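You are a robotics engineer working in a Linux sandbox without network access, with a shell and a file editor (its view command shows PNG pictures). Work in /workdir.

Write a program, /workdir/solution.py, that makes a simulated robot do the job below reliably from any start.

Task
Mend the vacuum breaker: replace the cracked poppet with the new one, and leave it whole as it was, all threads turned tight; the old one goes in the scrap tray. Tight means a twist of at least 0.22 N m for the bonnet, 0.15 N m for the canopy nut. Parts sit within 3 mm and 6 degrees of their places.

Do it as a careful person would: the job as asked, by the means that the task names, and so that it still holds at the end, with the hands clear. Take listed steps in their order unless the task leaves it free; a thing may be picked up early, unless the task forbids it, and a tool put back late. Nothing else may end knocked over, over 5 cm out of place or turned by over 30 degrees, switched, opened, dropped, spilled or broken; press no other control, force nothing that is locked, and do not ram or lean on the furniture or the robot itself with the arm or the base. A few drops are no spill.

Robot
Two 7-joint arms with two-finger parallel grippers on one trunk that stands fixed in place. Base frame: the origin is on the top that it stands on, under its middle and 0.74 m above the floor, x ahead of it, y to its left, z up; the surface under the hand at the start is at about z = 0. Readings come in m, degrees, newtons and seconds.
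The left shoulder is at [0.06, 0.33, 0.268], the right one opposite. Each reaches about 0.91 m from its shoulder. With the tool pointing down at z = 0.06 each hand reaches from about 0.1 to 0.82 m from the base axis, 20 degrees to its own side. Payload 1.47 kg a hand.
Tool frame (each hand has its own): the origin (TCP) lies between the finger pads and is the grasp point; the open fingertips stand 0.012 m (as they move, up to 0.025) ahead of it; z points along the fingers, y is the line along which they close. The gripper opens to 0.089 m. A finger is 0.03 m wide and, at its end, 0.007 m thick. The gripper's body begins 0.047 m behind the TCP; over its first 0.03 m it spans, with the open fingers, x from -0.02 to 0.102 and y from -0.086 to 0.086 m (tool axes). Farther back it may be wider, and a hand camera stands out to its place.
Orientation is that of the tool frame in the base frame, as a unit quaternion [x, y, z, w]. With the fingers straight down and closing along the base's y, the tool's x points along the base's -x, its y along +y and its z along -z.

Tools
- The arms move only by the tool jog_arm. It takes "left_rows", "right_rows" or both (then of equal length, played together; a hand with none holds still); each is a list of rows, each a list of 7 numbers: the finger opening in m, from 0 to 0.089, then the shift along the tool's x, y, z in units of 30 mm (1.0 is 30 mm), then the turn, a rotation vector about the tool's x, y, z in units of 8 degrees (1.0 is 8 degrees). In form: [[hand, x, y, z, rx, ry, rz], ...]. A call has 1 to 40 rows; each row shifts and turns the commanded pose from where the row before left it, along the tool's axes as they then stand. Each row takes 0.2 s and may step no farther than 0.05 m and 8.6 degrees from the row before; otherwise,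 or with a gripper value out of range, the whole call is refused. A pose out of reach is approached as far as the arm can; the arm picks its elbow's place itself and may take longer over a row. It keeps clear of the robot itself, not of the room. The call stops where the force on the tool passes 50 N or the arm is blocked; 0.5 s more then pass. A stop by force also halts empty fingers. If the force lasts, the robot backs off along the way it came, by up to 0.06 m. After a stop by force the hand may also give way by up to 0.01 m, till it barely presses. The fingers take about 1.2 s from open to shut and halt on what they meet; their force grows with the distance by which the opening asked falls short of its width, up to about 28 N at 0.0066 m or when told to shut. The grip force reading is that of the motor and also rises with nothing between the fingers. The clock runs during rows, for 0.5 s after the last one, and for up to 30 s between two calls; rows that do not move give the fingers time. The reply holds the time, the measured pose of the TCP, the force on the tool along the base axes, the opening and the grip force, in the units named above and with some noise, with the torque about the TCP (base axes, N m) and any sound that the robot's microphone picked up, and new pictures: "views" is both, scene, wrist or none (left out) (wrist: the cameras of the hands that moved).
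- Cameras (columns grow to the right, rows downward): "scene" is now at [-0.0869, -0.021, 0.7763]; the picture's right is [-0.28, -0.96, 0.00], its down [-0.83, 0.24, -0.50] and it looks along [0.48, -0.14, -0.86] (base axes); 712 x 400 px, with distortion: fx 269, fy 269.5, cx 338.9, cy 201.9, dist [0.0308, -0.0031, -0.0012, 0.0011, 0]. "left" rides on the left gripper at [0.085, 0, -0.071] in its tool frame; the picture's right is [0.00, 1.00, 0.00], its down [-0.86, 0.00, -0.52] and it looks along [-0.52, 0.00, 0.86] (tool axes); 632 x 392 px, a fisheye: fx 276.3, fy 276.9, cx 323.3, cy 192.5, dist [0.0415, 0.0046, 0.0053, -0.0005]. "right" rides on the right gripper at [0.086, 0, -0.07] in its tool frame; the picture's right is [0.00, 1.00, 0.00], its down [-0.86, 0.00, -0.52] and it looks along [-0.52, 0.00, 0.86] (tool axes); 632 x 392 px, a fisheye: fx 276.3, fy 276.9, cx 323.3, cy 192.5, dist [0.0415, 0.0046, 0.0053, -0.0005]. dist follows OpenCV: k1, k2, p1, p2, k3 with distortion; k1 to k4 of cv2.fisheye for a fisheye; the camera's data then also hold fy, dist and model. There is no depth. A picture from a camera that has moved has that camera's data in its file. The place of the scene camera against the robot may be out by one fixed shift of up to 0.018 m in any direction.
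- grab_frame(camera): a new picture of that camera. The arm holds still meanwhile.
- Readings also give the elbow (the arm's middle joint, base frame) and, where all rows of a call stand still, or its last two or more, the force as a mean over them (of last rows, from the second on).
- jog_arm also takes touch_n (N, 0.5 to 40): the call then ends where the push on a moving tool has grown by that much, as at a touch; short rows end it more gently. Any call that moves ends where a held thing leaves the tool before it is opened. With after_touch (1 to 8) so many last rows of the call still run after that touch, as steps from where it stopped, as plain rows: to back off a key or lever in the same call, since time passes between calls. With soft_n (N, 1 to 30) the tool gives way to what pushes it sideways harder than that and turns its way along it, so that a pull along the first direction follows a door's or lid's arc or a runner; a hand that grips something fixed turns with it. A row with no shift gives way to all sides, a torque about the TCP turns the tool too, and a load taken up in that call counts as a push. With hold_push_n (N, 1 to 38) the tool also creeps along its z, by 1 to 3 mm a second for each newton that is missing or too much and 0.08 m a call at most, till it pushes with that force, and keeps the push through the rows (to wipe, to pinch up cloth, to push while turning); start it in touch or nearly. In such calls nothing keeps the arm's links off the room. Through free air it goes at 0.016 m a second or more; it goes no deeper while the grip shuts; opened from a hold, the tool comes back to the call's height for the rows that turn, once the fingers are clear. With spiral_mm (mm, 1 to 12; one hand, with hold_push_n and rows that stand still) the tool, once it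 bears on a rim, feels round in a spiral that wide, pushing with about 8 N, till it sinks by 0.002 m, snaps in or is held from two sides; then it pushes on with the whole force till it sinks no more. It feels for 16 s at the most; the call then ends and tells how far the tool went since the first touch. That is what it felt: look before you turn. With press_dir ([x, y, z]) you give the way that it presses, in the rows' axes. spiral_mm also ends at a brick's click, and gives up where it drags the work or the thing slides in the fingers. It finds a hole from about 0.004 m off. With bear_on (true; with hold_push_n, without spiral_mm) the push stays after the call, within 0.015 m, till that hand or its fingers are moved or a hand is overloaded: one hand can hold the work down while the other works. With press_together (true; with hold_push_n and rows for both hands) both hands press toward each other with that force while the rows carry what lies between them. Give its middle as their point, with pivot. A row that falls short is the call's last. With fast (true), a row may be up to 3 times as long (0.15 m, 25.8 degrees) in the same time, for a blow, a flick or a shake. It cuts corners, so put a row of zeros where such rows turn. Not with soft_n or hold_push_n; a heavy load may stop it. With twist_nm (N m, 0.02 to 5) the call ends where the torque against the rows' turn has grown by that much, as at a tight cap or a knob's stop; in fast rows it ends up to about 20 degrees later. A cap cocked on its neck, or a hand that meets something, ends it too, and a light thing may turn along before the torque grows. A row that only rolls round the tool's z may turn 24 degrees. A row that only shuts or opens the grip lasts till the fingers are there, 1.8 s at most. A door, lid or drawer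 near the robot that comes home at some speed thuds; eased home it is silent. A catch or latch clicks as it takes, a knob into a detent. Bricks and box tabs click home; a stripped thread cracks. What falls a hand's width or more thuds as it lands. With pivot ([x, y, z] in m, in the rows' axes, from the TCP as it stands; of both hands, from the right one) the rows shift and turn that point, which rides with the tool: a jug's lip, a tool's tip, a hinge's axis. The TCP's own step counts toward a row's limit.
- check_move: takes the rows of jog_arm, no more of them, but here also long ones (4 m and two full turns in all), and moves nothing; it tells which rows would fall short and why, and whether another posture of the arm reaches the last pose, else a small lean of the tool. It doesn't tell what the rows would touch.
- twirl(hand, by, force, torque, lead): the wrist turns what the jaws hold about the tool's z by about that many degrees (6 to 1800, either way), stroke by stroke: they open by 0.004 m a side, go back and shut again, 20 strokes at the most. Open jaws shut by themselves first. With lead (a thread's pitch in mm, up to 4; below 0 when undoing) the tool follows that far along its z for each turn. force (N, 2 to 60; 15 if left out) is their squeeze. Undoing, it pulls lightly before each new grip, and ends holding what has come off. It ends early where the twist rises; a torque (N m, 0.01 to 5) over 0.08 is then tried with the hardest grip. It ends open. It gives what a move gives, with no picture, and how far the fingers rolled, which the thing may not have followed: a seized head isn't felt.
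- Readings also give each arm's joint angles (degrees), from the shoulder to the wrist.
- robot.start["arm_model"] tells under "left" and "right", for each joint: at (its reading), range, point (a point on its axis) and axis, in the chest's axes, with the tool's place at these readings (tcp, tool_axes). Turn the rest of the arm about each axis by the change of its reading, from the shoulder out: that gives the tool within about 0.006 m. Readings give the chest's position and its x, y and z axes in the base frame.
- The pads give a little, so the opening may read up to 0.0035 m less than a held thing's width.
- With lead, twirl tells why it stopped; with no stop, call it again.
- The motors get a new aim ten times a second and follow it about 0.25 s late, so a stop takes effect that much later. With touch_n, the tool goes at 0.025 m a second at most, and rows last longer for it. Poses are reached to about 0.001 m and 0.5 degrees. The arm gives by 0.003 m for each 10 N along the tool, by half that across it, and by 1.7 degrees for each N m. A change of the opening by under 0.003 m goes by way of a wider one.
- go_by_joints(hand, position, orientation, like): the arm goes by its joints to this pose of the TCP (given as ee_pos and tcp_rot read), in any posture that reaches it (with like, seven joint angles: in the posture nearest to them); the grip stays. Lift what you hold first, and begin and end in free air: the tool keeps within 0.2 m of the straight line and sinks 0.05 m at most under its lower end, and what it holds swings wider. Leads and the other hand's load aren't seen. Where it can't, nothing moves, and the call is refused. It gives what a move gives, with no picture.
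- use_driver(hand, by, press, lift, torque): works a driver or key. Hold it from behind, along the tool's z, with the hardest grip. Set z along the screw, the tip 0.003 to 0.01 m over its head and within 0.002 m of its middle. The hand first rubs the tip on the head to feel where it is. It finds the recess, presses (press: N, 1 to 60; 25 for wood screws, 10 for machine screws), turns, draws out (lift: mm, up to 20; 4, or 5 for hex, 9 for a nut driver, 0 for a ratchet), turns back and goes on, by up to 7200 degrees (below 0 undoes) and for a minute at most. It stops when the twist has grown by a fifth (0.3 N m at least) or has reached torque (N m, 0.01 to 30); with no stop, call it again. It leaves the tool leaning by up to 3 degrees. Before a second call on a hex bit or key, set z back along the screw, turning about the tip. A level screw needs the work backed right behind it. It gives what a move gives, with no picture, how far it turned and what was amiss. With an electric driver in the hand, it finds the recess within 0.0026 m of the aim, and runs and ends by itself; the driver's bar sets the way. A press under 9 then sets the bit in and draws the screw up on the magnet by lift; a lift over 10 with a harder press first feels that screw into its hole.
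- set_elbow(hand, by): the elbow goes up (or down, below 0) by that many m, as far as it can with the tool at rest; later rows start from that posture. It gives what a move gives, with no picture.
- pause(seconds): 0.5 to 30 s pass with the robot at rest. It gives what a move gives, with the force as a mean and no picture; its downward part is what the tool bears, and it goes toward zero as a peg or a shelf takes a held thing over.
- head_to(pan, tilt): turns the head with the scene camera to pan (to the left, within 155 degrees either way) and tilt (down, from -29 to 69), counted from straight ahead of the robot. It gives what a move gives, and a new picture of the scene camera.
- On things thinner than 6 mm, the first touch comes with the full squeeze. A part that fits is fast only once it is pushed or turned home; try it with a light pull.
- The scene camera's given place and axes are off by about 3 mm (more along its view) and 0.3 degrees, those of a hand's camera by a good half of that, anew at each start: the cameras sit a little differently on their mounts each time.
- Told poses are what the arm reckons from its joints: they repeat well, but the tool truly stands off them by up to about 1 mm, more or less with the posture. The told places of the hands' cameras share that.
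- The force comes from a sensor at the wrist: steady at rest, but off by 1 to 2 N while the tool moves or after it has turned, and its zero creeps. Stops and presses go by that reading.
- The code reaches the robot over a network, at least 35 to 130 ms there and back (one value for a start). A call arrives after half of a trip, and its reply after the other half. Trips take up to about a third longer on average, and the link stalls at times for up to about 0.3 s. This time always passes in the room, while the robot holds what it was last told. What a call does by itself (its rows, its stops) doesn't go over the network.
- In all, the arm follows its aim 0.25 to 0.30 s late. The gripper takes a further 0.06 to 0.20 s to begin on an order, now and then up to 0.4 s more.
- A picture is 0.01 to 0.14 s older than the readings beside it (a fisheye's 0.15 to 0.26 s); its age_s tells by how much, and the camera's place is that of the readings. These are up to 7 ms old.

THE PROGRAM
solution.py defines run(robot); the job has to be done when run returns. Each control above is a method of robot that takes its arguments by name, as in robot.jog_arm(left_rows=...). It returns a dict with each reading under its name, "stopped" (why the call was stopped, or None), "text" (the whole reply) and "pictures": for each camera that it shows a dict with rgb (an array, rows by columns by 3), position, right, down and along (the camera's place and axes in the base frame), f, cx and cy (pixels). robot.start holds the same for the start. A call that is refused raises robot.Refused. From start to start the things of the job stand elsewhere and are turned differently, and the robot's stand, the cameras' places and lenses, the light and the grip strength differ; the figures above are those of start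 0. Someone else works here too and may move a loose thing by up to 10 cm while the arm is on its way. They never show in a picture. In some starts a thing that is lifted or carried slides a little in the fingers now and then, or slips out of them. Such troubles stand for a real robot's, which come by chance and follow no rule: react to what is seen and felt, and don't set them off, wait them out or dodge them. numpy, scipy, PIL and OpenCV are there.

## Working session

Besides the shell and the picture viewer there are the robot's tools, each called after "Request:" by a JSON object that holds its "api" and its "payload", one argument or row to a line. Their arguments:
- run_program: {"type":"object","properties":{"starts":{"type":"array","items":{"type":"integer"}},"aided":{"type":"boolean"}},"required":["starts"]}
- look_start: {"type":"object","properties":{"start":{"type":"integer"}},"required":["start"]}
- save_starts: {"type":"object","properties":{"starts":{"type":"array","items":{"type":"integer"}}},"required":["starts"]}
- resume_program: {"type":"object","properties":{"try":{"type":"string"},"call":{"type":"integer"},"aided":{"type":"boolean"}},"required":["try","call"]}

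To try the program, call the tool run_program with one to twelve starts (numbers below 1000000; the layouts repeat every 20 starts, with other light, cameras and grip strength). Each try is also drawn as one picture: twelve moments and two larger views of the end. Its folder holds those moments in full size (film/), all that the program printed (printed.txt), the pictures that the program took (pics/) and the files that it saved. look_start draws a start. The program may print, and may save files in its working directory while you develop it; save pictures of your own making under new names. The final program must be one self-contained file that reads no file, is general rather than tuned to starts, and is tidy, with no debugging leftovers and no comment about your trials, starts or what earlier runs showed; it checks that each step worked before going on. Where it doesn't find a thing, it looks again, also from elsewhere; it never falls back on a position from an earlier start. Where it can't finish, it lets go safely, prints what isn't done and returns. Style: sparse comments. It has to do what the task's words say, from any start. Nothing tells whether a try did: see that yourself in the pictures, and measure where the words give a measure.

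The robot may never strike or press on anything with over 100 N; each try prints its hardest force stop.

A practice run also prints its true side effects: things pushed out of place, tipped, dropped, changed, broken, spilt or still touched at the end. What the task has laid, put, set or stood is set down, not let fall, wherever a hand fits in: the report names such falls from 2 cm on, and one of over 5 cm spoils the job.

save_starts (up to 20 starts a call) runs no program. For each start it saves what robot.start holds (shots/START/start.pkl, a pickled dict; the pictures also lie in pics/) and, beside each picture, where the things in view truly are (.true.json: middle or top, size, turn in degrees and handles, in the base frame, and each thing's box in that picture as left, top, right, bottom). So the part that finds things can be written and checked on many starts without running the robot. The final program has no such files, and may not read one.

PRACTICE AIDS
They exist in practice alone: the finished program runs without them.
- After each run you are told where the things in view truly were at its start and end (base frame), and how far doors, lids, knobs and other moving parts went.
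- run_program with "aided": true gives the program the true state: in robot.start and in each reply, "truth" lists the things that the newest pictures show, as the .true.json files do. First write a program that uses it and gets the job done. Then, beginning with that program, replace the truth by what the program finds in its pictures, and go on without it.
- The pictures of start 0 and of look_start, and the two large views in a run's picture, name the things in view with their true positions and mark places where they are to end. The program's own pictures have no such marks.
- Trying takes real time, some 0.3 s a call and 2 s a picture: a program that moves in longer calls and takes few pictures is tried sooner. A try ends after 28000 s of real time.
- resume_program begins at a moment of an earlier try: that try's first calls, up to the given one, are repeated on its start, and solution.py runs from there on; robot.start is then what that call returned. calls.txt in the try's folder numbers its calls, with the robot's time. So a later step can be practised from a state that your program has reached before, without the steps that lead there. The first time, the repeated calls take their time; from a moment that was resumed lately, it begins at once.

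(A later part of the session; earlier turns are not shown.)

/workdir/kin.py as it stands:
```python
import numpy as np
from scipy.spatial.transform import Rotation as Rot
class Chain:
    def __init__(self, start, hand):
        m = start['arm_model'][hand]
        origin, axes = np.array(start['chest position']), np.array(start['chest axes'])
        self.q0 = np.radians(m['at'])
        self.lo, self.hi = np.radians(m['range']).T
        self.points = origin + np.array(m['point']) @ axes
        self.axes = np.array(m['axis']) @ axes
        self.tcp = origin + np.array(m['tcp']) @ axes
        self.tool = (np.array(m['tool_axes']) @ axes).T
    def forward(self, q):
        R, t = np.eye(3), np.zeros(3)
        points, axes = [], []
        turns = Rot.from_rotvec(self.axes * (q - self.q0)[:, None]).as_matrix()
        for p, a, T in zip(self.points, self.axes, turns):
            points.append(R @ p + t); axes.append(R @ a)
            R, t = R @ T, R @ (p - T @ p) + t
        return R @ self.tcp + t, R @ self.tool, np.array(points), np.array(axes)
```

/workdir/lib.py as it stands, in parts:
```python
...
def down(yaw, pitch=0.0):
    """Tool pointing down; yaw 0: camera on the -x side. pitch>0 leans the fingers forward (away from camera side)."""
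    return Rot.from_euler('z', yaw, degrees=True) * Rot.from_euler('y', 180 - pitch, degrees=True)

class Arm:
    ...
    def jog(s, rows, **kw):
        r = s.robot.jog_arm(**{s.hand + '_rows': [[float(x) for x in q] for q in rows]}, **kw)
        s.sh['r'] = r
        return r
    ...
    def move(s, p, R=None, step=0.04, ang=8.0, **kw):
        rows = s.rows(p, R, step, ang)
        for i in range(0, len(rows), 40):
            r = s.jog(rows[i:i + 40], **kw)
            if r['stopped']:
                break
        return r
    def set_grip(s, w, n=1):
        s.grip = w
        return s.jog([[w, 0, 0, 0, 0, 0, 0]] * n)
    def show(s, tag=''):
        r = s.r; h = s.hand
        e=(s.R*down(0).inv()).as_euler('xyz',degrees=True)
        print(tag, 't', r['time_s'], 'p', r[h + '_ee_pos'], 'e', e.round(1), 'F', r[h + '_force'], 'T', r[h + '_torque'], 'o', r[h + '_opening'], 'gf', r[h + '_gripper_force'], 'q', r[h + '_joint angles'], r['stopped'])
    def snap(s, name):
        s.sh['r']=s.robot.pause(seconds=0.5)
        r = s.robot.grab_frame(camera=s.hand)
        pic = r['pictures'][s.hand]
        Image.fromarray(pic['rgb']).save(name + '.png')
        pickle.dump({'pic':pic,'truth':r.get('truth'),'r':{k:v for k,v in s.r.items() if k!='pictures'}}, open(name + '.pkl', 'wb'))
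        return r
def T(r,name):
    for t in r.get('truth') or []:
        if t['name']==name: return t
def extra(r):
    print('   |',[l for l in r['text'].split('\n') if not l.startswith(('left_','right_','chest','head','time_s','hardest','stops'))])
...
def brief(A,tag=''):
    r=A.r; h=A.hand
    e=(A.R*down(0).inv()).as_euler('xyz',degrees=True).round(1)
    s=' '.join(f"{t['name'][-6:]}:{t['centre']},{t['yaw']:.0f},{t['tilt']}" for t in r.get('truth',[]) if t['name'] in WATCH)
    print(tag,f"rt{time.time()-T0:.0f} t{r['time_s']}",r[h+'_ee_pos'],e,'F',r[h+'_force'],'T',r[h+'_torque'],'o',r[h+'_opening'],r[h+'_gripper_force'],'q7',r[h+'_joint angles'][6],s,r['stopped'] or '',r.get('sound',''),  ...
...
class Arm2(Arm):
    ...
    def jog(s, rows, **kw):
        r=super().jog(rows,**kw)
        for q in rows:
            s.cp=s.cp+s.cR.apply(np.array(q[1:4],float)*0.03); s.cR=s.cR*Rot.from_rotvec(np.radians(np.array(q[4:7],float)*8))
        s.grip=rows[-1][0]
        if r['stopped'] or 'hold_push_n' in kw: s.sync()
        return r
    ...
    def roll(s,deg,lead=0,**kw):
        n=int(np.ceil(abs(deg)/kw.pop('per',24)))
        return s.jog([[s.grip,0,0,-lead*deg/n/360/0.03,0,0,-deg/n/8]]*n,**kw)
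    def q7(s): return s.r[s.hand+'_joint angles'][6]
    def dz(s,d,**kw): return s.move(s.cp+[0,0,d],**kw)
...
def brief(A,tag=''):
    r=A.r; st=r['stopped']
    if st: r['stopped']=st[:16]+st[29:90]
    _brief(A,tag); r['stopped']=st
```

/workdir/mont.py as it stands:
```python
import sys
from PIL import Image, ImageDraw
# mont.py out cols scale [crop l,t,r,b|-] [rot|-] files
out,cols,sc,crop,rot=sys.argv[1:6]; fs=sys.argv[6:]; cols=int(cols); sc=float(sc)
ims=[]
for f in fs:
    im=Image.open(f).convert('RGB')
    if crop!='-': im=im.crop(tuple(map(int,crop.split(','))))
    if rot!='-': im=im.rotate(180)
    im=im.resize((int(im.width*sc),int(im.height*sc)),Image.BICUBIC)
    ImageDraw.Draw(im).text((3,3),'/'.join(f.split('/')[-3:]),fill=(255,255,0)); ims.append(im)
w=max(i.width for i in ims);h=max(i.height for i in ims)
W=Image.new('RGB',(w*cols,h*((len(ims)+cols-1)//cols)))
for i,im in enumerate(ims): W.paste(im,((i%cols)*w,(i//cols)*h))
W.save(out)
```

Request:
{"api": "resume_program", "payload": {
  "try": "008_start1",
  "call": 168,
  "aided": true
}}

```text
start 1: the program ran to its end; ended at 424 s after 87 calls; force stops 0; side effects: none; picture: runs/009_start1/film.png
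truly, at the start (base frame, m): new poppet middle [0.23, -0.234, 0.029], turned -163.0 degrees; canopy middle [0.42, -0.073, 0.14], turned -90.0 degrees; bonnet middle [0.42, -0.073, 0.139], turned -90.0 degrees; canopy nut middle [0.42, -0.073, 0.167], turned -90.0 degrees; scrap top [0.25, -0.053, 0.004], turned -175.0 degrees; faucet handle middle [0.425, 0.092, 0.017], turned -90.0 degrees; blue cartridge middle [0.345, 0.092, 0.025], turned -90.0 degrees; spout cap middle [0.5, 0.162, 0.01], turned -90.0 degrees; red button middle [0.425, 0.167, 0.008], turned -90.0 degrees; bonnet nut middle [0.345, 0.167, 0.011], turned -90.0 degrees; scrap tray middle [0.25, -0.053, 0.014], turned -175.0 degrees; leaflet middle [0.619, -0.184, 0.133], turned -84.0 degrees; handle flange middle [0.265, 0.092, 0.019], turned -90.0 degrees; seat seal middle [0.265, 0.167, 0.005], turned -90.0 degrees
truly, at the end (base frame, m): new poppet middle [0.254, -0.212, 0.029], turned -162.0 degrees; canopy middle [0.13, -0.121, 0.019], turned -101.0 degrees; bonnet middle [0.42, -0.073, 0.139], turned 104.0 degrees; canopy nut middle [0.16, 0.078, 0.008], turned 166.0 degrees; cracked poppet middle [0.25, -0.053, 0.033], turned -92.0 degrees; scrap top [0.25, -0.053, 0.004], turned -175.0 degrees; leaflet middle [0.619, -0.184, 0.133], turned -84.0 degrees; faucet handle middle [0.425, 0.092, 0.017], turned -90.0 degrees; scrap tray middle [0.25, -0.053, 0.014], turned -175.0 degrees; blue cartridge middle [0.345, 0.092, 0.025], turned -90.0 degrees; handle flange middle [0.265, 0.092, 0.019], turned -90.0 degrees; red button middle [0.425, 0.167, 0.008], turned -90.0 degrees; spout cap middle [0.5, 0.162, 0.01], turned -90.0 degrees; bonnet nut middle [0.345, 0.167, 0.011], turned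 -90.0 degrees; seat seal middle [0.265, 0.167, 0.005], turned -90.0 degrees
66,0   
turn rt195 t364.8 [0.4199, -0.073, 0.1509] [ -0.1  -0.  -19.7] F [1.5, -1.9, -5.0] T [-0.03, -0.05, 0.01] o 0.0562 27.4 q7 -138.3 poppet:[0.254, -0.212, 0.029],-162,0 bonnet:[0.42, -0.073, 0.143],126,0   
turn rt213 t385.8 [0.42, -0.073, 0.1514] [ -0.1  -0.1 -19.5] F [0.9, -1.2, -3.5] T [-0.05, -0.06, 0.0] o 0.0562 27.8 q7 -137.9 poppet:[0.254, -0.212, 0.029],-162,0 bonnet:[0.42, -0.073, 0.142],-173,0   
turn rt234 t402.8 [0.4196, -0.0728, 0.1515] [ -0.2  -0.2 -19.2] F [-1.2, 2.1, -0.8] T [-0.08, -0.06, -0.03] o 0.0558 26.8 q7 -137.9 poppet:[0.254, -0.212, 0.029],-162,0 bonnet:[0.42, -0.073, 0.14],-113,0   
turn rt246 t414.8 [0.42, -0.0731, 0.1521] [  0.1   0.2 163.2] F [0.6, -0.3, 0.7] T [0.01, -0.02, -0.11] o 0.0558 26.9 q7 35.8 poppet:[0.254, -0.212, 0.029],-162,0 bonnet:[0.42, -0.073, 0.139],129,0 stopped in row 1: the torque grew by the amount asked; the commanded pose is   
tight rt247 t415.5 [0.42, -0.0732, 0.1521] [  0.1   0.2 160.1] F [0.2, -0.3, 0.5] T [0.01, 0.01, 0.16] o 0.0558 27.3 q7 32.8 poppet:[0.254, -0.212, 0.029],-162,0 bonnet:[0.42, -0.073, 0.139],126,0   
tight rt248 t416.3 [0.42, -0.0732, 0.1521] [  0.1   0.2 156.2] F [-0.2, -0.5, 0.4] T [0.03, -0.01, 0.22] o 0.0558 27.5 q7 29.1 poppet:[0.254, -0.212, 0.029],-162,0 bonnet:[0.42, -0.073, 0.139],122,0   
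tight rt249 t417.0 [0.42, -0.0732, 0.152] [  0.1   0.2 152.2] F [-0.1, -0.5, 0.5] T [0.02, 0.01, 0.26] o 0.0558 27.0 q7 25.2 poppet:[0.254, -0.212, 0.029],-162,0 bonnet:[0.42, -0.073, 0.139],118,0   
tight rt249 t417.8 [0.42, -0.0732, 0.152] [  0.    0.3 148.2] F [-0.1, -0.6, 0.4] T [0.02, 0.02, 0.32] o 0.0558 27.1 q7 21.3 poppet:[0.254, -0.212, 0.029],-162,0 bonnet:[0.42, -0.073, 0.139],114,0   
tight rt250 t418.5 [0.42, -0.0732, 0.152] [  0.1   0.1 144.3] F [0.0, -0.4, 0.4] T [0.02, 0.01, 0.36] o 0.0558 27.0 q7 17.5 poppet:[0.254, -0.212, 0.029],-162,0 bonnet:[0.42, -0.073, 0.139],110,0   
tight rt251 t419.3 [0.42, -0.0732, 0.152] [  0.1   0.1 140.4] F [-0.4, -0.6, 0.5] T [0.02, -0.02, 0.4] o 0.0558 27.3 q7 13.7 poppet:[0.254, -0.212, 0.029],-162,0 bonnet:[0.42, -0.073, 0.139],106,0   
tight rt252 t420.0 [0.4201, -0.0733, 0.152] [  0.2   0.2 136.9] F [-0.2, -1.2, 0.2] T [0.03, 0.01, 0.75] o 0.0562 27.7 q7 10.5 poppet:[0.254, -0.212, 0.029],-162,0 bonnet:[0.42, -0.073, 0.139],104,0   
open rt253 t421.2 [0.42, -0.0733, 0.1519] [  0.2   0.2 135.5] F [0.1, -0.3, 0.4] T [0.03, 0.01, 0.0] o 0.0659 0.0 q7 9.0 poppet:[0.254, -0.212, 0.029],-162,0 bonnet:[0.42, -0.073, 0.139],104,0
```

```bash
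cd /workdir; R=runs/009_start1; cut -c1-290 $R/printed.txt | head -22; python3 mont.py m.png 3 1 - r $R/{old1,old2,old3,new0,new1,new3,new4,bon0,bon1}.png
```

```text
shut rt91 t274.2 [0.4199, -0.073, 0.1455] [ -0.4   0.  119.7] F [0.2, -0.1, 0.1] T [0.0, 0.02, 0.0] o 0.014 28.2 q7 -9.4    
up rt97 t277.8 [0.42, -0.0733, 0.2256] [ -0.3   0.1 119.8] F [0.1, -0.2, -0.4] T [0.0, 0.02, 0.0] o 0.014 28.2 q7 -10.1 poppet:[0.42, -0.073, 0.184],-90,0   
touch rt108 t285.8 [0.2503, -0.0535, 0.076] [ -0.2  -0.1 120. ] F [0.1, 0.3, 0.5] T [0.0, -0.01, 0.0] o 0.0137 27.7 q7 6.7 poppet:[0.25, -0.053, 0.034],-92,1 stopped in row 9 the force on the tool changed by as much as was asked; the c  
shut rt122 t296.8 [0.2302, -0.2335, 0.0703] [ -0.1   0.1 120. ] F [-0.1, 0.1, 0.2] T [-0.01, -0.01, 0.0] o 0.0137 28.0 q7 22.2 poppet:[0.23, -0.234, 0.029],-163,1   
over rt132 t302.1 [0.2547, -0.212, 0.1298] [ -0.1   0.1 120. ] F [-0.1, 0.1, -0.2] T [-0.03, -0.02, 0.0] o 0.0137 28.2 q7 17.5 poppet:[0.254, -0.212, 0.085],-162,1   
touch rt137 t306.9 [0.255, -0.2122, 0.0739] [ -0.1   0.1 120. ] F [0.0, 0.0, 0.5] T [0.02, 0.01, 0.0] o 0.0137 28.1 q7 18.9 poppet:[0.255, -0.212, 0.029],-162,1 stopped in row 2: the force on the tool changed by as much as was asked; the   
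open rt138 t308.2 [0.2551, -0.2122, 0.0739] [ -0.    0.3 120. ] F [0.1, 0.0, -0.1] T [0.01, 0.03, 0.0] o 0.0347 0.0 q7 19.0 poppet:[0.254, -0.212, 0.029],-162,0   
shut rt145 t316.2 [0.1286, 0.0001, 0.0407] [ 0.  -0.2 77. ] F [0.0, -0.1, -0.3] T [0.02, -0.01, -0.02] o 0.0562 26.6 q7 -26.5 poppet:[0.254, -0.212, 0.029],-162,0 bonnet:[0.129, 0.002, 0.034],164,0   
over rt157 t325.0 [0.4194, -0.073, 0.1804] [ -0.1  -0.2 -79.8] F [0.0, 0.0, -0.9] T [0.02, 0.01, 0.0] o 0.0562 27.0 q7 148.7 poppet:[0.254, -0.212, 0.029],-162,0 bonnet:[0.42, -0.075, 0.174],7,0   
touch rt160 t329.1 [0.4199, -0.0729, 0.1531] [ -0.1  -0.2 -79.8] F [-0.1, 0.3, 0.3] T [-0.01, 0.01, 0.0] o 0.0562 27.0 q7 148.7 poppet:[0.254, -0.212, 0.029],-162,0 bonnet:[0.42, -0.075, 0.147],6,4 stopped in row 1: the force on the tool changed by as much as was asked; the   
push turn rt164 t331.7 [0.4202, -0.0728, 0.153] [   0.2   -0.3 -109.8] F [-1.0, 1.3, 3.6] T [-0.04, 0.06, 0.02] o 0.0562 27.2 q7 119.6 poppet:[0.254, -0.212, 0.029],-162,0 bonnet:[0.419, -0.075, 0.147],-24,4   
push turn rt166 t333.0 [0.4202, -0.073, 0.1531] [   0.1    0.1 -139.8] F [0.6, 0.9, 3.7] T [-0.06, 0.09, 0.03] o 0.0562 27.4 q7 90.8 poppet:[0.254, -0.212, 0.029],-162,0 bonnet:[0.418, -0.074, 0.147],-54,4   
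push turn rt167 t334.4 [0.4202, -0.0731, 0.1531] [   0.1    0.1 -170.1] F [0.1, 0.2, 2.9] T [0.02, 0.08, -0.01] o 0.0562 27.8 q7 61.5 poppet:[0.254, -0.212, 0.029],-162,0 bonnet:[0.418, -0.073, 0.147],-84,4   
push turn rt169 t335.7 [0.4202, -0.0731, 0.1531] [  0.2   0.  160.2] F [1.0, -0.1, 2.9] T [0.05, 0.05, 0.01] o 0.0562 27.4 q7 32.7 poppet:[0.254, -0.212, 0.029],-162,0 bonnet:[0.418, -0.072, 0.147],-114,4   
push turn rt171 t337.1 [0.4201, -0.0734, 0.153] [ -0.1  -0.  130.1] F [1.0, 0.5, 2.8] T [0.04, 0.03, 0.02] o 0.0562 26.9 q7 4.1 poppet:[0.254, -0.212, 0.029],-162,0 bonnet:[0.419, -0.072, 0.147],-144,4   
push turn rt172 t338.4 [0.4198, -0.0731, 0.1531] [-0.2  0.3 99.7] F [1.2, -1.6, 2.6] T [0.02, -0.02, 0.0] o 0.0562 27.5 q7 -25.2 poppet:[0.254, -0.212, 0.029],-162,0 bonnet:[0.419, -0.071, 0.147],-174,4   
push turn rt174 t339.8 [0.4196, -0.0735, 0.1528] [-0.1 -0.2 70. ] F [-0.3, -0.2, 4.6] T [0.13, -0.01, 0.01] o 0.0562 27.5 q7 -53.3 poppet:[0.254, -0.212, 0.029],-162,0 bonnet:[0.42, -0.072, 0.146],156,3   
push turn rt175 t341.1 [0.4195, -0.0732, 0.1529] [-0.  -0.1 39.9] F [0.0, -1.7, 2.5] T [0.02, -0.05, 0.01] o 0.0562 27.3 q7 -82.1 poppet:[0.254, -0.212, 0.029],-162,0 bonnet:[0.421, -0.072, 0.146],126,3   
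push turn rt176 t342.5 [0.4187, -0.0733, 0.1522] [-0.1  0.  10. ] F [-1.5, -0.5, 2.8] T [-0.11, -0.05, 0.03] o 0.0562 27.2 q7 -110.5 poppet:[0.254, -0.212, 0.029],-162,0 bonnet:[0.42, -0.073, 0.145],96,0   
push turn rt178 t343.9 [0.4188, -0.0726, 0.1518] [ -0.1   0.1 -20.3] F [-2.5, 1.9, 3.7] T [-0.02, -0.06, 0.04] o 0.0562 27.7 q7 -139.0 poppet:[0.254, -0.212, 0.029],-162,0 bonnet:[0.42, -0.073, 0.145],66,0   
pull rt179 t344.6 [0.4188, -0.0726, 0.1519] [ -0.1   0.1 -20.1] F [-0.8, -1.4, -6.3] T [-0.09, -0.11, -0.05] o 0.0562 27.3 q7 -138.8 poppet:[0.254, -0.212, 0.029],-162,0 bonnet:[0.42, -0.073, 0.145],66,0   
turn rt195 t364.8 [0.4199, -0.073, 0.1509] [ -0.1  -0.  -19.7] F [1.5, -1.9, -5.0] T [-0.03, -0.05, 0.01] o 0.0562 27.4 q7 -138.3 poppet:[0.254, -0.212, 0.029],-162,0 bonnet:[0.42, -0.073, 0.143],126,0   
```

View /workdir/m.png

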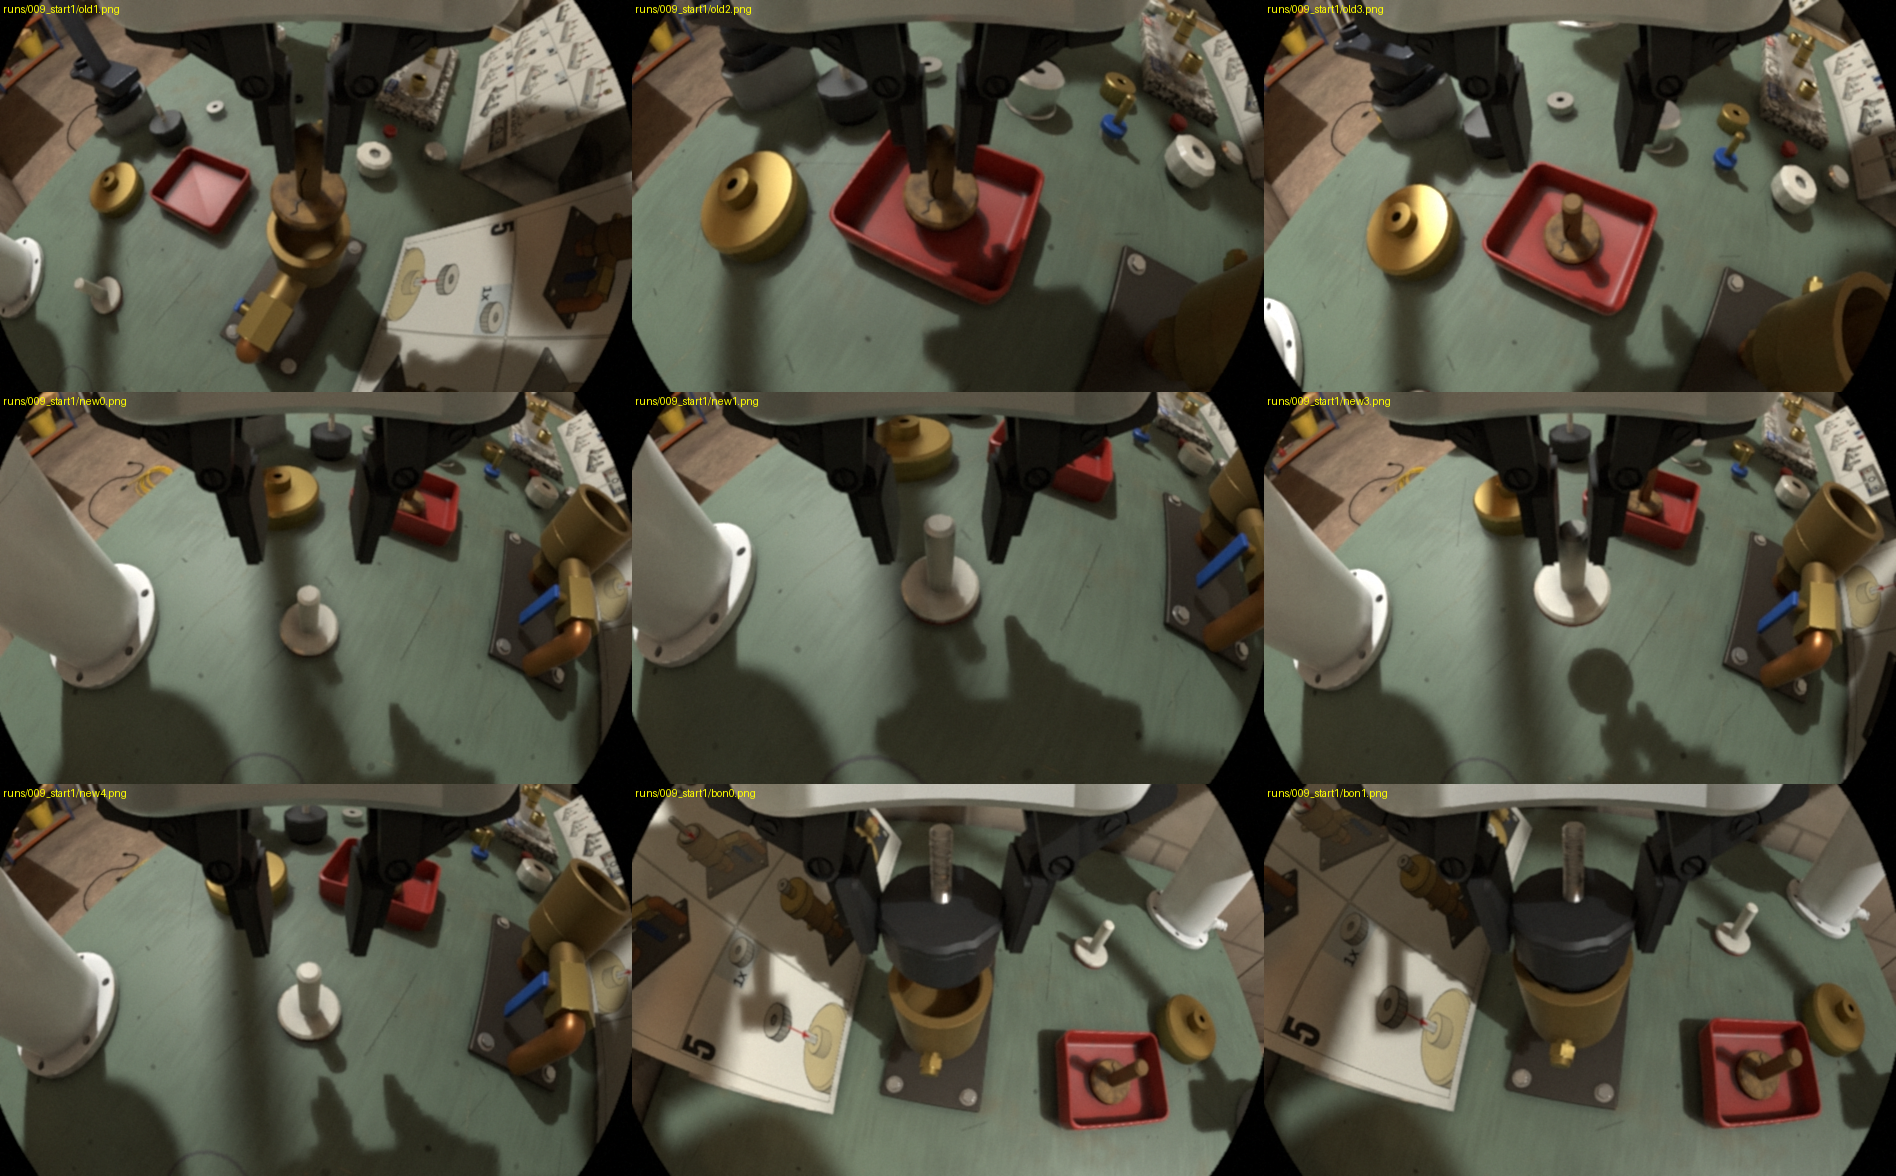

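```bash
cd /workdir; cat > ex9.py <<'E'
def run(robot):
    global WATCH
    WATCH=('canopy','bonnet')
    sh={'r':robot.pause(seconds=1)}
    print([ (k,v) for k,v in sh['r'].items() if k.startswith(('hardest','stops'))], 'arm_model' in robot.start)
    A=Arm2(robot,'left',sh); A.grip=0.045; B=Arm2(robot,'right',sh)
    if 'arm_model' in robot.start:
        c=Chain(robot.start,'right'); q=[25,-5,0,35,0,100,-160]
        p,R,P,_=c.forward(np.radians(q)); print(p,P)
        try:
            sh['r']=robot.go_by_joints(hand='right',position=p.tolist(),orientation=Rot.from_matrix(R).as_quat().tolist(),like=q); B.show('park'); extra(B.r)
        except robot.Refused as e: print('ref',e)
    for pan,tilt in ((-10,55),(-60,0),(60,10)):
        r=robot.head_to(pan=pan,tilt=tilt); Image.fromarray(r['pictures']['scene']['rgb']).save(f'head{pan}.png')
    x,y=0.4201,-0.0731
    A.move([0.13,-0.121,0.22],down(120)); A.move([0.13,-0.121,0.05],step=0.02); A.set_grip(0); brief(A,'shut')
    A.dz(0.19); A.move([x,y,0.24]); A.snap('can0'); brief(A,'over')
    A.dz(-0.075,step=0.003,touch_n=3); brief(A,'touch'); A.snap('can1'); A.set_grip(0.045); brief(A,'open'); A.dz(0.06)
    WATCH=('canopy nut','bonnet')
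    A.move([0.16,0.078,0.22],down(150)); A.move([0.16,0.078,0.027],step=0.02); A.set_grip(0); brief(A,'shut')
    A.dz(0.19); A.move([x,y,0.215]); A.roll(130); A.snap('nut0'); brief(A,'over')
    A.dz(-0.03,step=0.002,touch_n=3); brief(A,'touch'); A.snap('nut1')
    for j in range(5):
        A.roll(-60,lead=0.00125,per=8,hold_push_n=3); brief(A,'push turn')
    A.dz(0.004); brief(A,'pull'); A.dz(-0.0035)
    for k in range(8):
        A.set_grip(0.04); A.roll(300); A.set_grip(0)
        A.roll(-300,lead=0.00125,per=24 if k<4 else 8,twist_nm=0.08); brief(A,'turn')
        if A.r['stopped'] and k>3: break
    for j in range(12):
        A.roll(-4); brief(A,'tight')
        if abs(A.r['left_torque'][2])>0.3: break
    A.set_grip(0.04); brief(A,'open'); A.snap('nut2'); A.dz(0.08)
E
cat lib.py kin.py ex9.py > solution.py; tail -1 runs/009_start1/calls.txt
```

```text
255 423.7 s jog_arm
```

Request:
{"api": "resume_program", "payload": {
  "try": "009_start1",
  "call": 255,
  "aided": true
}}

```text
start 1: the program ran to its end; ended at 572 s after 73 calls; force stops 0; side effects: none; picture: runs/010_start1/film.png
truly, at the start (base frame, m): new poppet middle [0.23, -0.234, 0.029], turned -163.0 degrees; canopy middle [0.42, -0.073, 0.14], turned -90.0 degrees; bonnet middle [0.42, -0.073, 0.139], turned -90.0 degrees; canopy nut middle [0.42, -0.073, 0.167], turned -90.0 degrees; scrap top [0.25, -0.053, 0.004], turned -175.0 degrees; faucet handle middle [0.425, 0.092, 0.017], turned -90.0 degrees; blue cartridge middle [0.345, 0.092, 0.025], turned -90.0 degrees; spout cap middle [0.5, 0.162, 0.01], turned -90.0 degrees; red button middle [0.425, 0.167, 0.008], turned -90.0 degrees; bonnet nut middle [0.345, 0.167, 0.011], turned -90.0 degrees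; scrap tray middle [0.25, -0.053, 0.014], turned -175.0 degrees; leaflet middle [0.619, -0.184, 0.133], turned -84.0 degrees; handle flange middle [0.265, 0.092, 0.019], turned -90.0 degrees; seat seal middle [0.265, 0.167, 0.005], turned -90.0 degrees
truly, at the end (base frame, m): new poppet middle [0.255, -0.212, 0.029], turned -163.0 degrees; canopy middle [0.42, -0.073, 0.14], turned -101.0 degrees; bonnet middle [0.42, -0.073, 0.139], turned 65.0 degrees; canopy nut middle [0.42, -0.073, 0.167], turned -131.0 degrees; leaflet middle [0.619, -0.184, 0.133], turned -84.0 degrees; faucet handle middle [0.425, 0.092, 0.017], turned -90.0 degrees; blue cartridge middle [0.345, 0.092, 0.025], turned -90.0 degrees; scrap tray middle [0.25, -0.053, 0.014], turned -175.0 degrees; handle flange middle [0.265, 0.092, 0.019], turned -90.0 degrees; red button middle [0.425, 0.167, 0.008], turned -90.0 degrees; bonnet nut middle [0.345, 0.167, 0.011], turned -90.0 degrees; spout cap middle [0.5, 0.162, 0.01], turned -90.0 degrees
, 0.171],115,0   
turn rt262 t512.9 [0.4203, -0.0733, 0.1882] [ -0.    0.  -20.1] F [-0.6, 0.6, -0.7] T [-0.01, -0.06, 0.0] o 0.0289 27.7 q7 -137.8 bonnet:[0.42, -0.073, 0.139],65,0 py nut:[0.42, -0.073, 0.17],175,0   
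turn rt273 t523.1 [0.4204, -0.0732, 0.1878] [  0.1   0.  -20.1] F [-1.1, 1.2, 1.8] T [0.01, 0.01, 0.02] o 0.0289 27.7 q7 -137.9 bonnet:[0.42, -0.073, 0.139],65,0 py nut:[0.42, -0.073, 0.169],-125,0   
turn rt294 t537.7 [0.4209, -0.0734, 0.1865] [  0.1  -0.1 -19.9] F [1.2, -0.1, -3.1] T [-0.06, -0.04, -0.03] o 0.0289 27.5 q7 -137.7 bonnet:[0.42, -0.073, 0.139],65,0 py nut:[0.42, -0.073, 0.168],-65,0   
turn rt323 t554.4 [0.4202, -0.0733, 0.1858] [  0.1   0.1 -19.7] F [0.5, -0.3, -0.9] T [-0.01, -0.07, -0.03] o 0.0289 27.8 q7 -137.6 bonnet:[0.42, -0.073, 0.139],65,0 py nut:[0.42, -0.073, 0.167],-5,0   
turn rt336 t564.1 [0.4195, -0.073, 0.1871] [ -0.1  -0.2 175.9] F [-0.2, 0.5, 0.6] T [-0.01, -0.02, -0.08] o 0.0289 28.1 q7 48.7 bonnet:[0.42, -0.073, 0.139],65,0 py nut:[0.42, -0.073, 0.167],-109,0 stopped in row 1: the torque grew by the amount asked; the commanded pose is   
tight rt337 t564.9 [0.4195, -0.0729, 0.1871] [ -0.1  -0.2 172.3] F [0.1, 0.2, 0.3] T [-0.02, 0.04, 0.09] o 0.0289 27.6 q7 45.3 bonnet:[0.42, -0.073, 0.139],65,0 py nut:[0.42, -0.073, 0.167],-113,0   
tight rt338 t565.6 [0.4195, -0.0729, 0.1871] [ -0.1  -0.4 168.4] F [-0.3, -0.3, 0.3] T [-0.01, 0.0, 0.13] o 0.0289 28.0 q7 41.5 bonnet:[0.42, -0.073, 0.139],65,0 py nut:[0.42, -0.073, 0.167],-117,0   
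tight rt339 t566.4 [0.4195, -0.0728, 0.1871] [ -0.1  -0.4 164.4] F [0.2, -0.6, 0.0] T [0.01, 0.05, 0.17] o 0.0289 27.8 q7 37.6 bonnet:[0.42, -0.073, 0.139],65,0 py nut:[0.42, -0.073, 0.167],-121,0   
tight rt340 t567.1 [0.4195, -0.0728, 0.1871] [ -0.1  -0.2 160.5] F [0.0, 0.1, 0.5] T [0.01, -0.01, 0.2] o 0.0289 27.8 q7 33.8 bonnet:[0.42, -0.073, 0.139],65,0 py nut:[0.42, -0.073, 0.167],-124,0   
tight rt342 t567.9 [0.4195, -0.0728, 0.1871] [ -0.1  -0.2 156.3] F [0.3, -0.1, 0.2] T [0.0, 0.04, 0.29] o 0.0289 27.1 q7 29.9 bonnet:[0.42, -0.073, 0.139],65,0 py nut:[0.42, -0.073, 0.167],-128,0   
tight rt343 t568.6 [0.4196, -0.0728, 0.1871] [ -0.1  -0.2 152.9] F [0.1, -0.4, 0.5] T [0.03, 0.02, 0.32] o 0.0293 27.8 q7 26.4 bonnet:[0.42, -0.073, 0.139],65,0 py nut:[0.42, -0.073, 0.167],-131,0   
open rt344 t570.0 [0.4196, -0.0728, 0.187] [ -0.1  -0.1 152. ] F [0.3, 0.0, 0.4] T [-0.02, 0.04, 0.0] o 0.0406 0.0 q7 25.6 bonnet:[0.42, -0.073, 0.139],65,0 py nut:[0.42, -0.073, 0.167],-131,0
```

```bash
cd /workdir; R=runs/010_start1; cut -c1-290 $R/printed.txt | head -32; python3 mont.py m.png 3 0.9 - - $R/{head-10,head-60,head60,can0,nut0,nut1}.png
```

```text
[('hardest press of base, trunk or arm so far', '75 N'), ('stops so far', 1)] True
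[ 0.39405134 -0.17415733  0.79949517] [[ 0.0598     -0.33        0.268     ]
 [ 0.0598     -0.33        0.268     ]
 [ 0.0366918  -0.34077591  0.55988912]
 [ 0.08403786 -0.31869831  0.56450433]
 [ 0.17842931 -0.27466392  0.89992733]
 [ 0.17842931 -0.27466392  0.89992733]
 [ 0.2900123  -0.22263795  0.89575293]]
park t 429.7 p [0.394, -0.174, 0.7993] e [ 22.  -46.2  -4.3] F [0.3, -0.2, 0.2] T [0.0, 0.06, 0.03] o 0.0889 gf 0.2 q [18.9, -5.4, 4.5, 35.7, 1.6, 99.6, -160.7] None
   | []
shut rt178 t441.3 [0.1308, -0.1201, 0.0492] [ -0.3  -0.2 120. ] F [0.5, 1.4, 3.5] T [-0.03, 0.06, -0.03] o 0.0257 27.6 q7 35.1 canopy:[0.131, -0.12, 0.019],-101,0 bonnet:[0.42, -0.073, 0.139],65,0   
over rt184 t446.2 [0.4199, -0.0728, 0.2395] [ -0.4  -0.1 120.2] F [0.0, -0.4, -1.6] T [0.05, -0.01, 0.0] o 0.0257 28.2 q7 -6.5 canopy:[0.42, -0.073, 0.209],-100,0 bonnet:[0.42, -0.073, 0.139],65,0   
touch rt190 t452.1 [0.4196, -0.0723, 0.1707] [ -0.4  -0.1 120.2] F [0.2, 0.0, -1.9] T [-0.01, 0.03, 0.01] o 0.0257 27.9 q7 -4.9 canopy:[0.42, -0.072, 0.14],-101,0 bonnet:[0.42, -0.073, 0.139],65,0 stopped in row 2: the force on the tool changed by as much as was asked; the   
open rt194 t454.5 [0.4197, -0.0725, 0.171] [ -0.4  -0.1 120.2] F [0.2, 0.0, -0.2] T [0.01, 0.04, 0.0] o 0.0452 0.1 q7 -4.9 canopy:[0.42, -0.073, 0.14],-101,0 bonnet:[0.42, -0.073, 0.139],65,0   
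shut rt200 t461.7 [0.1601, 0.0778, 0.0266] [  0.   -0.1 149.7] F [0.0, 0.0, 0.1] T [-0.02, 0.06, 0.0] o 0.0289 27.6 q7 20.8 bonnet:[0.42, -0.073, 0.139],65,0 py nut:[0.16, 0.078, 0.008],165,0   
over rt208 t468.2 [0.4209, -0.0735, 0.2149] [ -0.   -0.2 -79.9] F [0.1, 0.3, -0.8] T [-0.02, 0.03, 0.01] o 0.0289 27.7 q7 151.1 bonnet:[0.42, -0.073, 0.139],65,0 py nut:[0.421, -0.074, 0.196],-64,0   
touch rt210 t471.0 [0.4206, -0.0733, 0.1985] [ -0.1  -0.2 -79.9] F [-0.6, 0.3, 0.1] T [0.03, -0.03, 0.0] o 0.0289 27.8 q7 151.3 bonnet:[0.42, -0.073, 0.139],65,0 py nut:[0.421, -0.074, 0.179],-64,0 stopped in row 1: the force on the tool changed by as much as was asked; the   
push turn rt217 t474.4 [0.4207, -0.0729, 0.1934] [  -0.1    0.  -140.1] F [-0.8, 1.2, 2.5] T [0.0, 0.02, -0.01] o 0.0289 27.8 q7 92.7 bonnet:[0.42, -0.073, 0.139],65,0 py nut:[0.42, -0.073, 0.174],-124,0   
push turn rt220 t476.6 [0.4207, -0.0732, 0.1931] [ -0.1  -0.  159.9] F [-0.2, 0.1, 3.1] T [0.04, 0.02, 0.02] o 0.0289 28.0 q7 34.4 bonnet:[0.42, -0.073, 0.139],65,0 py nut:[0.42, -0.073, 0.174],175,0   
push turn rt223 t478.7 [0.4204, -0.0734, 0.1929] [-0.1 -0.1 99.5] F [-0.1, 0.6, 3.3] T [0.0, 0.03, 0.01] o 0.0289 27.7 q7 -23.8 bonnet:[0.42, -0.073, 0.139],65,0 py nut:[0.42, -0.073, 0.174],115,0   
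push turn rt226 t480.9 [0.42, -0.0732, 0.1929] [ 0.   0.  39.7] F [-2.6, 2.8, 1.7] T [-0.03, -0.03, 0.01] o 0.0289 27.7 q7 -81.1 bonnet:[0.42, -0.073, 0.139],65,0 py nut:[0.42, -0.073, 0.173],55,0   
push turn rt229 t483.1 [0.42, -0.0729, 0.1927] [ -0.1   0.1 -20.1] F [-3.0, 3.2, 3.0] T [0.01, -0.02, 0.01] o 0.0289 27.3 q7 -137.4 bonnet:[0.42, -0.073, 0.139],65,0 py nut:[0.42, -0.073, 0.173],-5,0   
pull rt230 t483.8 [0.42, -0.0729, 0.1928] [ -0.2   0.2 -20.3] F [-1.7, 0.7, -6.8] T [-0.06, -0.06, -0.03] o 0.0289 28.1 q7 -137.6 bonnet:[0.42, -0.073, 0.139],65,0 py nut:[0.42, -0.073, 0.173],-5,0   
turn rt243 t494.6 [0.4208, -0.0734, 0.1917] [  0.1  -0.1 -20.3] F [-0.3, 1.7, 1.7] T [-0.02, 0.02, -0.02] o 0.0289 27.6 q7 -137.9 bonnet:[0.42, -0.073, 0.139],65,0 py nut:[0.42, -0.073, 0.172],55,0   
turn rt253 t504.2 [0.4207, -0.0732, 0.1905] [ -0.    0.  -20.1] F [-0.3, 0.7, 0.9] T [0.15, -0.11, -0.03] o 0.0289 28.1 q7 -138.2 bonnet:[0.42, -0.073, 0.139],65,0 py nut:[0.42, -0.073, 0.171],115,0   
turn rt262 t512.9 [0.4203, -0.0733, 0.1882] [ -0.    0.  -20.1] F [-0.6, 0.6, -0.7] T [-0.01, -0.06, 0.0] o 0.0289 27.7 q7 -137.8 bonnet:[0.42, -0.073, 0.139],65,0 py nut:[0.42, -0.073, 0.17],175,0   
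turn rt273 t523.1 [0.4204, -0.0732, 0.1878] [  0.1   0.  -20.1] F [-1.1, 1.2, 1.8] T [0.01, 0.01, 0.02] o 0.0289 27.7 q7 -137.9 bonnet:[0.42, -0.073, 0.139],65,0 py nut:[0.42, -0.073, 0.169],-125,0   
turn rt294 t537.7 [0.4209, -0.0734, 0.1865] [  0.1  -0.1 -19.9] F [1.2, -0.1, -3.1] T [-0.06, -0.04, -0.03] o 0.0289 27.5 q7 -137.7 bonnet:[0.42, -0.073, 0.139],65,0 py nut:[0.42, -0.073, 0.168],-65,0   
turn rt323 t554.4 [0.4202, -0.0733, 0.1858] [  0.1   0.1 -19.7] F [0.5, -0.3, -0.9] T [-0.01, -0.07, -0.03] o 0.0289 27.8 q7 -137.6 bonnet:[0.42, -0.073, 0.139],65,0 py nut:[0.42, -0.073, 0.167],-5,0   
turn rt336 t564.1 [0.4195, -0.073, 0.1871] [ -0.1  -0.2 175.9] F [-0.2, 0.5, 0.6] T [-0.01, -0.02, -0.08] o 0.0289 28.1 q7 48.7 bonnet:[0.42, -0.073, 0.139],65,0 py nut:[0.42, -0.073, 0.167],-109,0 stopped in row 1: the torque grew by the amount asked; the commanded pose is   
tight rt337 t564.9 [0.4195, -0.0729, 0.1871] [ -0.1  -0.2 172.3] F [0.1, 0.2, 0.3] T [-0.02, 0.04, 0.09] o 0.0289 27.6 q7 45.3 bonnet:[0.42, -0.073, 0.139],65,0 py nut:[0.42, -0.073, 0.167],-113,0   
tight rt338 t565.6 [0.4195, -0.0729, 0.1871] [ -0.1  -0.4 168.4] F [-0.3, -0.3, 0.3] T [-0.01, 0.0, 0.13] o 0.0289 28.0 q7 41.5 bonnet:[0.42, -0.073, 0.139],65,0 py nut:[0.42, -0.073, 0.167],-117,0   
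```

View /workdir/m.png

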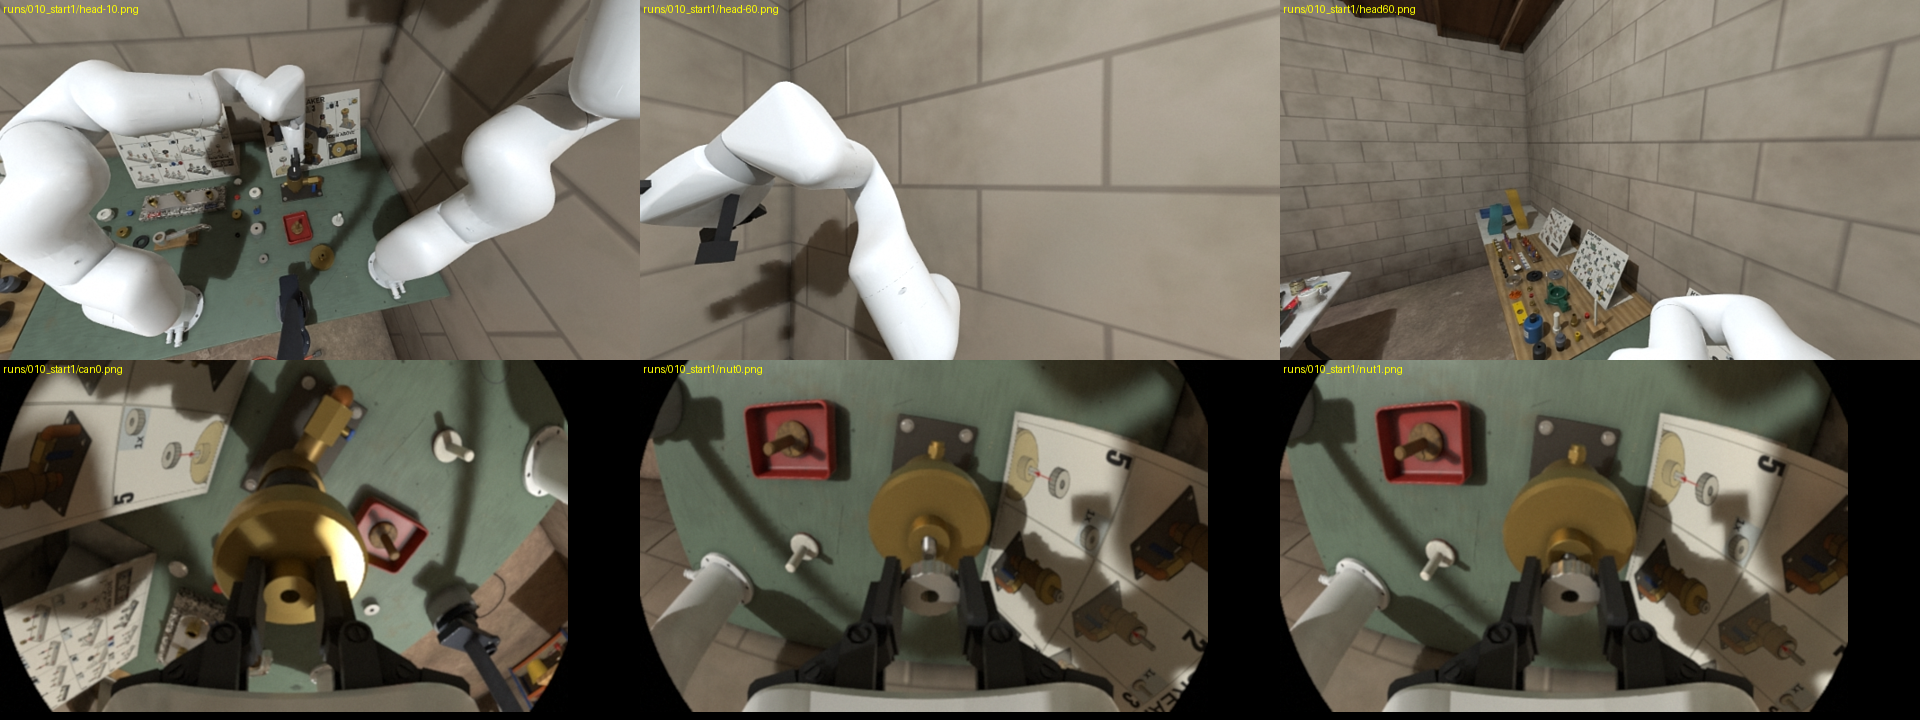

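```bash
cd /workdir; cat >> lib.py <<'E'
SH=np.array([0.06,0.33])
def wrap(a): return (a+180)%360-180
def azi(p): return np.degrees(np.arctan2(p[1]-SH[1],p[0]-SH[0]))
class Arm3(Arm2):
    n=0
    def yaw(s): return (s.cR*down(0).inv()).as_euler('xyz',degrees=True)[2]
    def to(s,p,roll,**kw):
        now=s.q7()+wrap(s.yaw()-azi(s.cp)-180-s.q7())
        if abs(roll-now)>30: s.roll(roll-now)
        return s.move(p,down(roll+azi(p)+180),**kw)
    def snap(s,name):
        r=s.jog([[s.grip,0,0,0,0,0,0]],views='wrist'); s.keep(name,r,s.hand); return r
    def keep(s,name,r,cam):
        pic=r['pictures'][cam]
        Image.fromarray(pic['rgb']).save(name + '.png')
        pickle.dump({'pic':{k:v for k,v in pic.items() if k!='rgb'},'truth':r.get('truth'),'r':{k:v for k,v in r.items() if k!='pictures'}}, open(name + '.pkl', 'wb'))
def park(robot,sh):
    c=Chain(robot.start,'right'); q7=robot.start['right_joint angles'][6]; q=[30,0,0,35,0,100,np.clip(q7,-120,120)]
    p,R,P,_=c.forward(np.radians(q))
    sh['r']=robot.go_by_joints(hand='right',position=p.tolist(),orientation=Rot.from_matrix(R).as_quat().tolist(),like=[float(v) for v in q])
    print('park',sh['r']['right_joint angles'],sh['r']['stopped'],[v for k,v in sh['r'].items() if k.startswith('hardest')])
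E
cat > ex10.py <<'E'
def run(robot):
    sh={'r':robot.start}
    park(robot,sh)
    A=Arm3(robot,'left',sh)
    x,y,_=T(robot.start,'canopy')['centre']
    P=np.array(T(robot.start,'new poppet')['centre'])
    A.keep('head',robot.head_to(pan=-12,tilt=60),'scene')
    for i,(roll,z) in enumerate([(-135,0.26),(-45,0.26),(45,0.26),(135,0.26),(120,0.2),(0,0.2),(-120,0.2)]):
        A.to([x,y,z],roll); A.snap(f'cal{i}')
    A.dz(0.08)
    for i,roll in enumerate([-100,80]):
        A.to([0.24,-0.1,0.28],roll); A.snap(f'sur{i}')
    def rel(tag):
        t=T(A.r,'new poppet')
        if t is None: print(tag,'unseen',A.opening); return
        v=A.R.inv().apply(np.array(t['centre'])-A.p)*1000
        s=(tuple(v.round(1)),t['tilt'])
        last=rel.last
        if last is None or np.abs(v-last[0]).max()>1.6 or abs(t['tilt']-last[1])>1 or A.r['stopped'] and 'asked' not in A.r['stopped']:
            print(tag,A.r['time_s'],A.p,'rel',v.round(1),'tilt',t['tilt'],t['centre'],A.opening,A.r['stopped'],[l for l in A.r['text'].split('\n') if not l.startswith(('left','right','chest','head','time_s','stop'))]); rel.last=(v,t['tilt'])
    if np.hypot(P[0]-x,P[1]-y)<0.1: return
    A.grip=0.04
    spots=[(0.14,0.06),(0.13,-0.14),(0.14,0.06)]
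    for k,sp in enumerate(spots):
        for j in range(3):
            A.to([P[0],P[1],A.cp[2]],0); A.to([P[0],P[1],0.12],0); r=A.snap(f'hover{k}{j}')
            t=T(r,'new poppet'); Q=np.array(t['centre']); moved=np.linalg.norm(Q-P)>0.003
            if moved: print('moved',P,Q,r['time_s'])
            P=Q
            if not moved: break
        if t['tilt']>5: return
        A.to([P[0],P[1],0.07],0,step=0.015); A.set_grip(0); rel.last=None; rel('grip'); A.snap(f'grip{k}')
        for z in (0.1,0.17,0.25):
            A.to([P[0],P[1],z],0); rel('lift')
        A.to([x,y,0.25],0); rel('carry'); A.snap(f'held{k}'); rel('pic')
        A.to([sp[0],sp[1],0.25],0); rel('carry2')
        A.to([sp[0],sp[1],0.085],0); rel('lower'); A.snap(f'low{k}'); rel('pic')
        if A.opening<0.008: return
        A.dz(-0.03,step=0.003,touch_n=3); rel('touch'); A.set_grip(0.04); A.dz(0.15)
        P=np.array(T(A.r,'new poppet')['centre'])
        A.to([x,y,0.25],0)
E
cat lib.py kin.py ex10.py > solution.py
```

```text
(no output)
```

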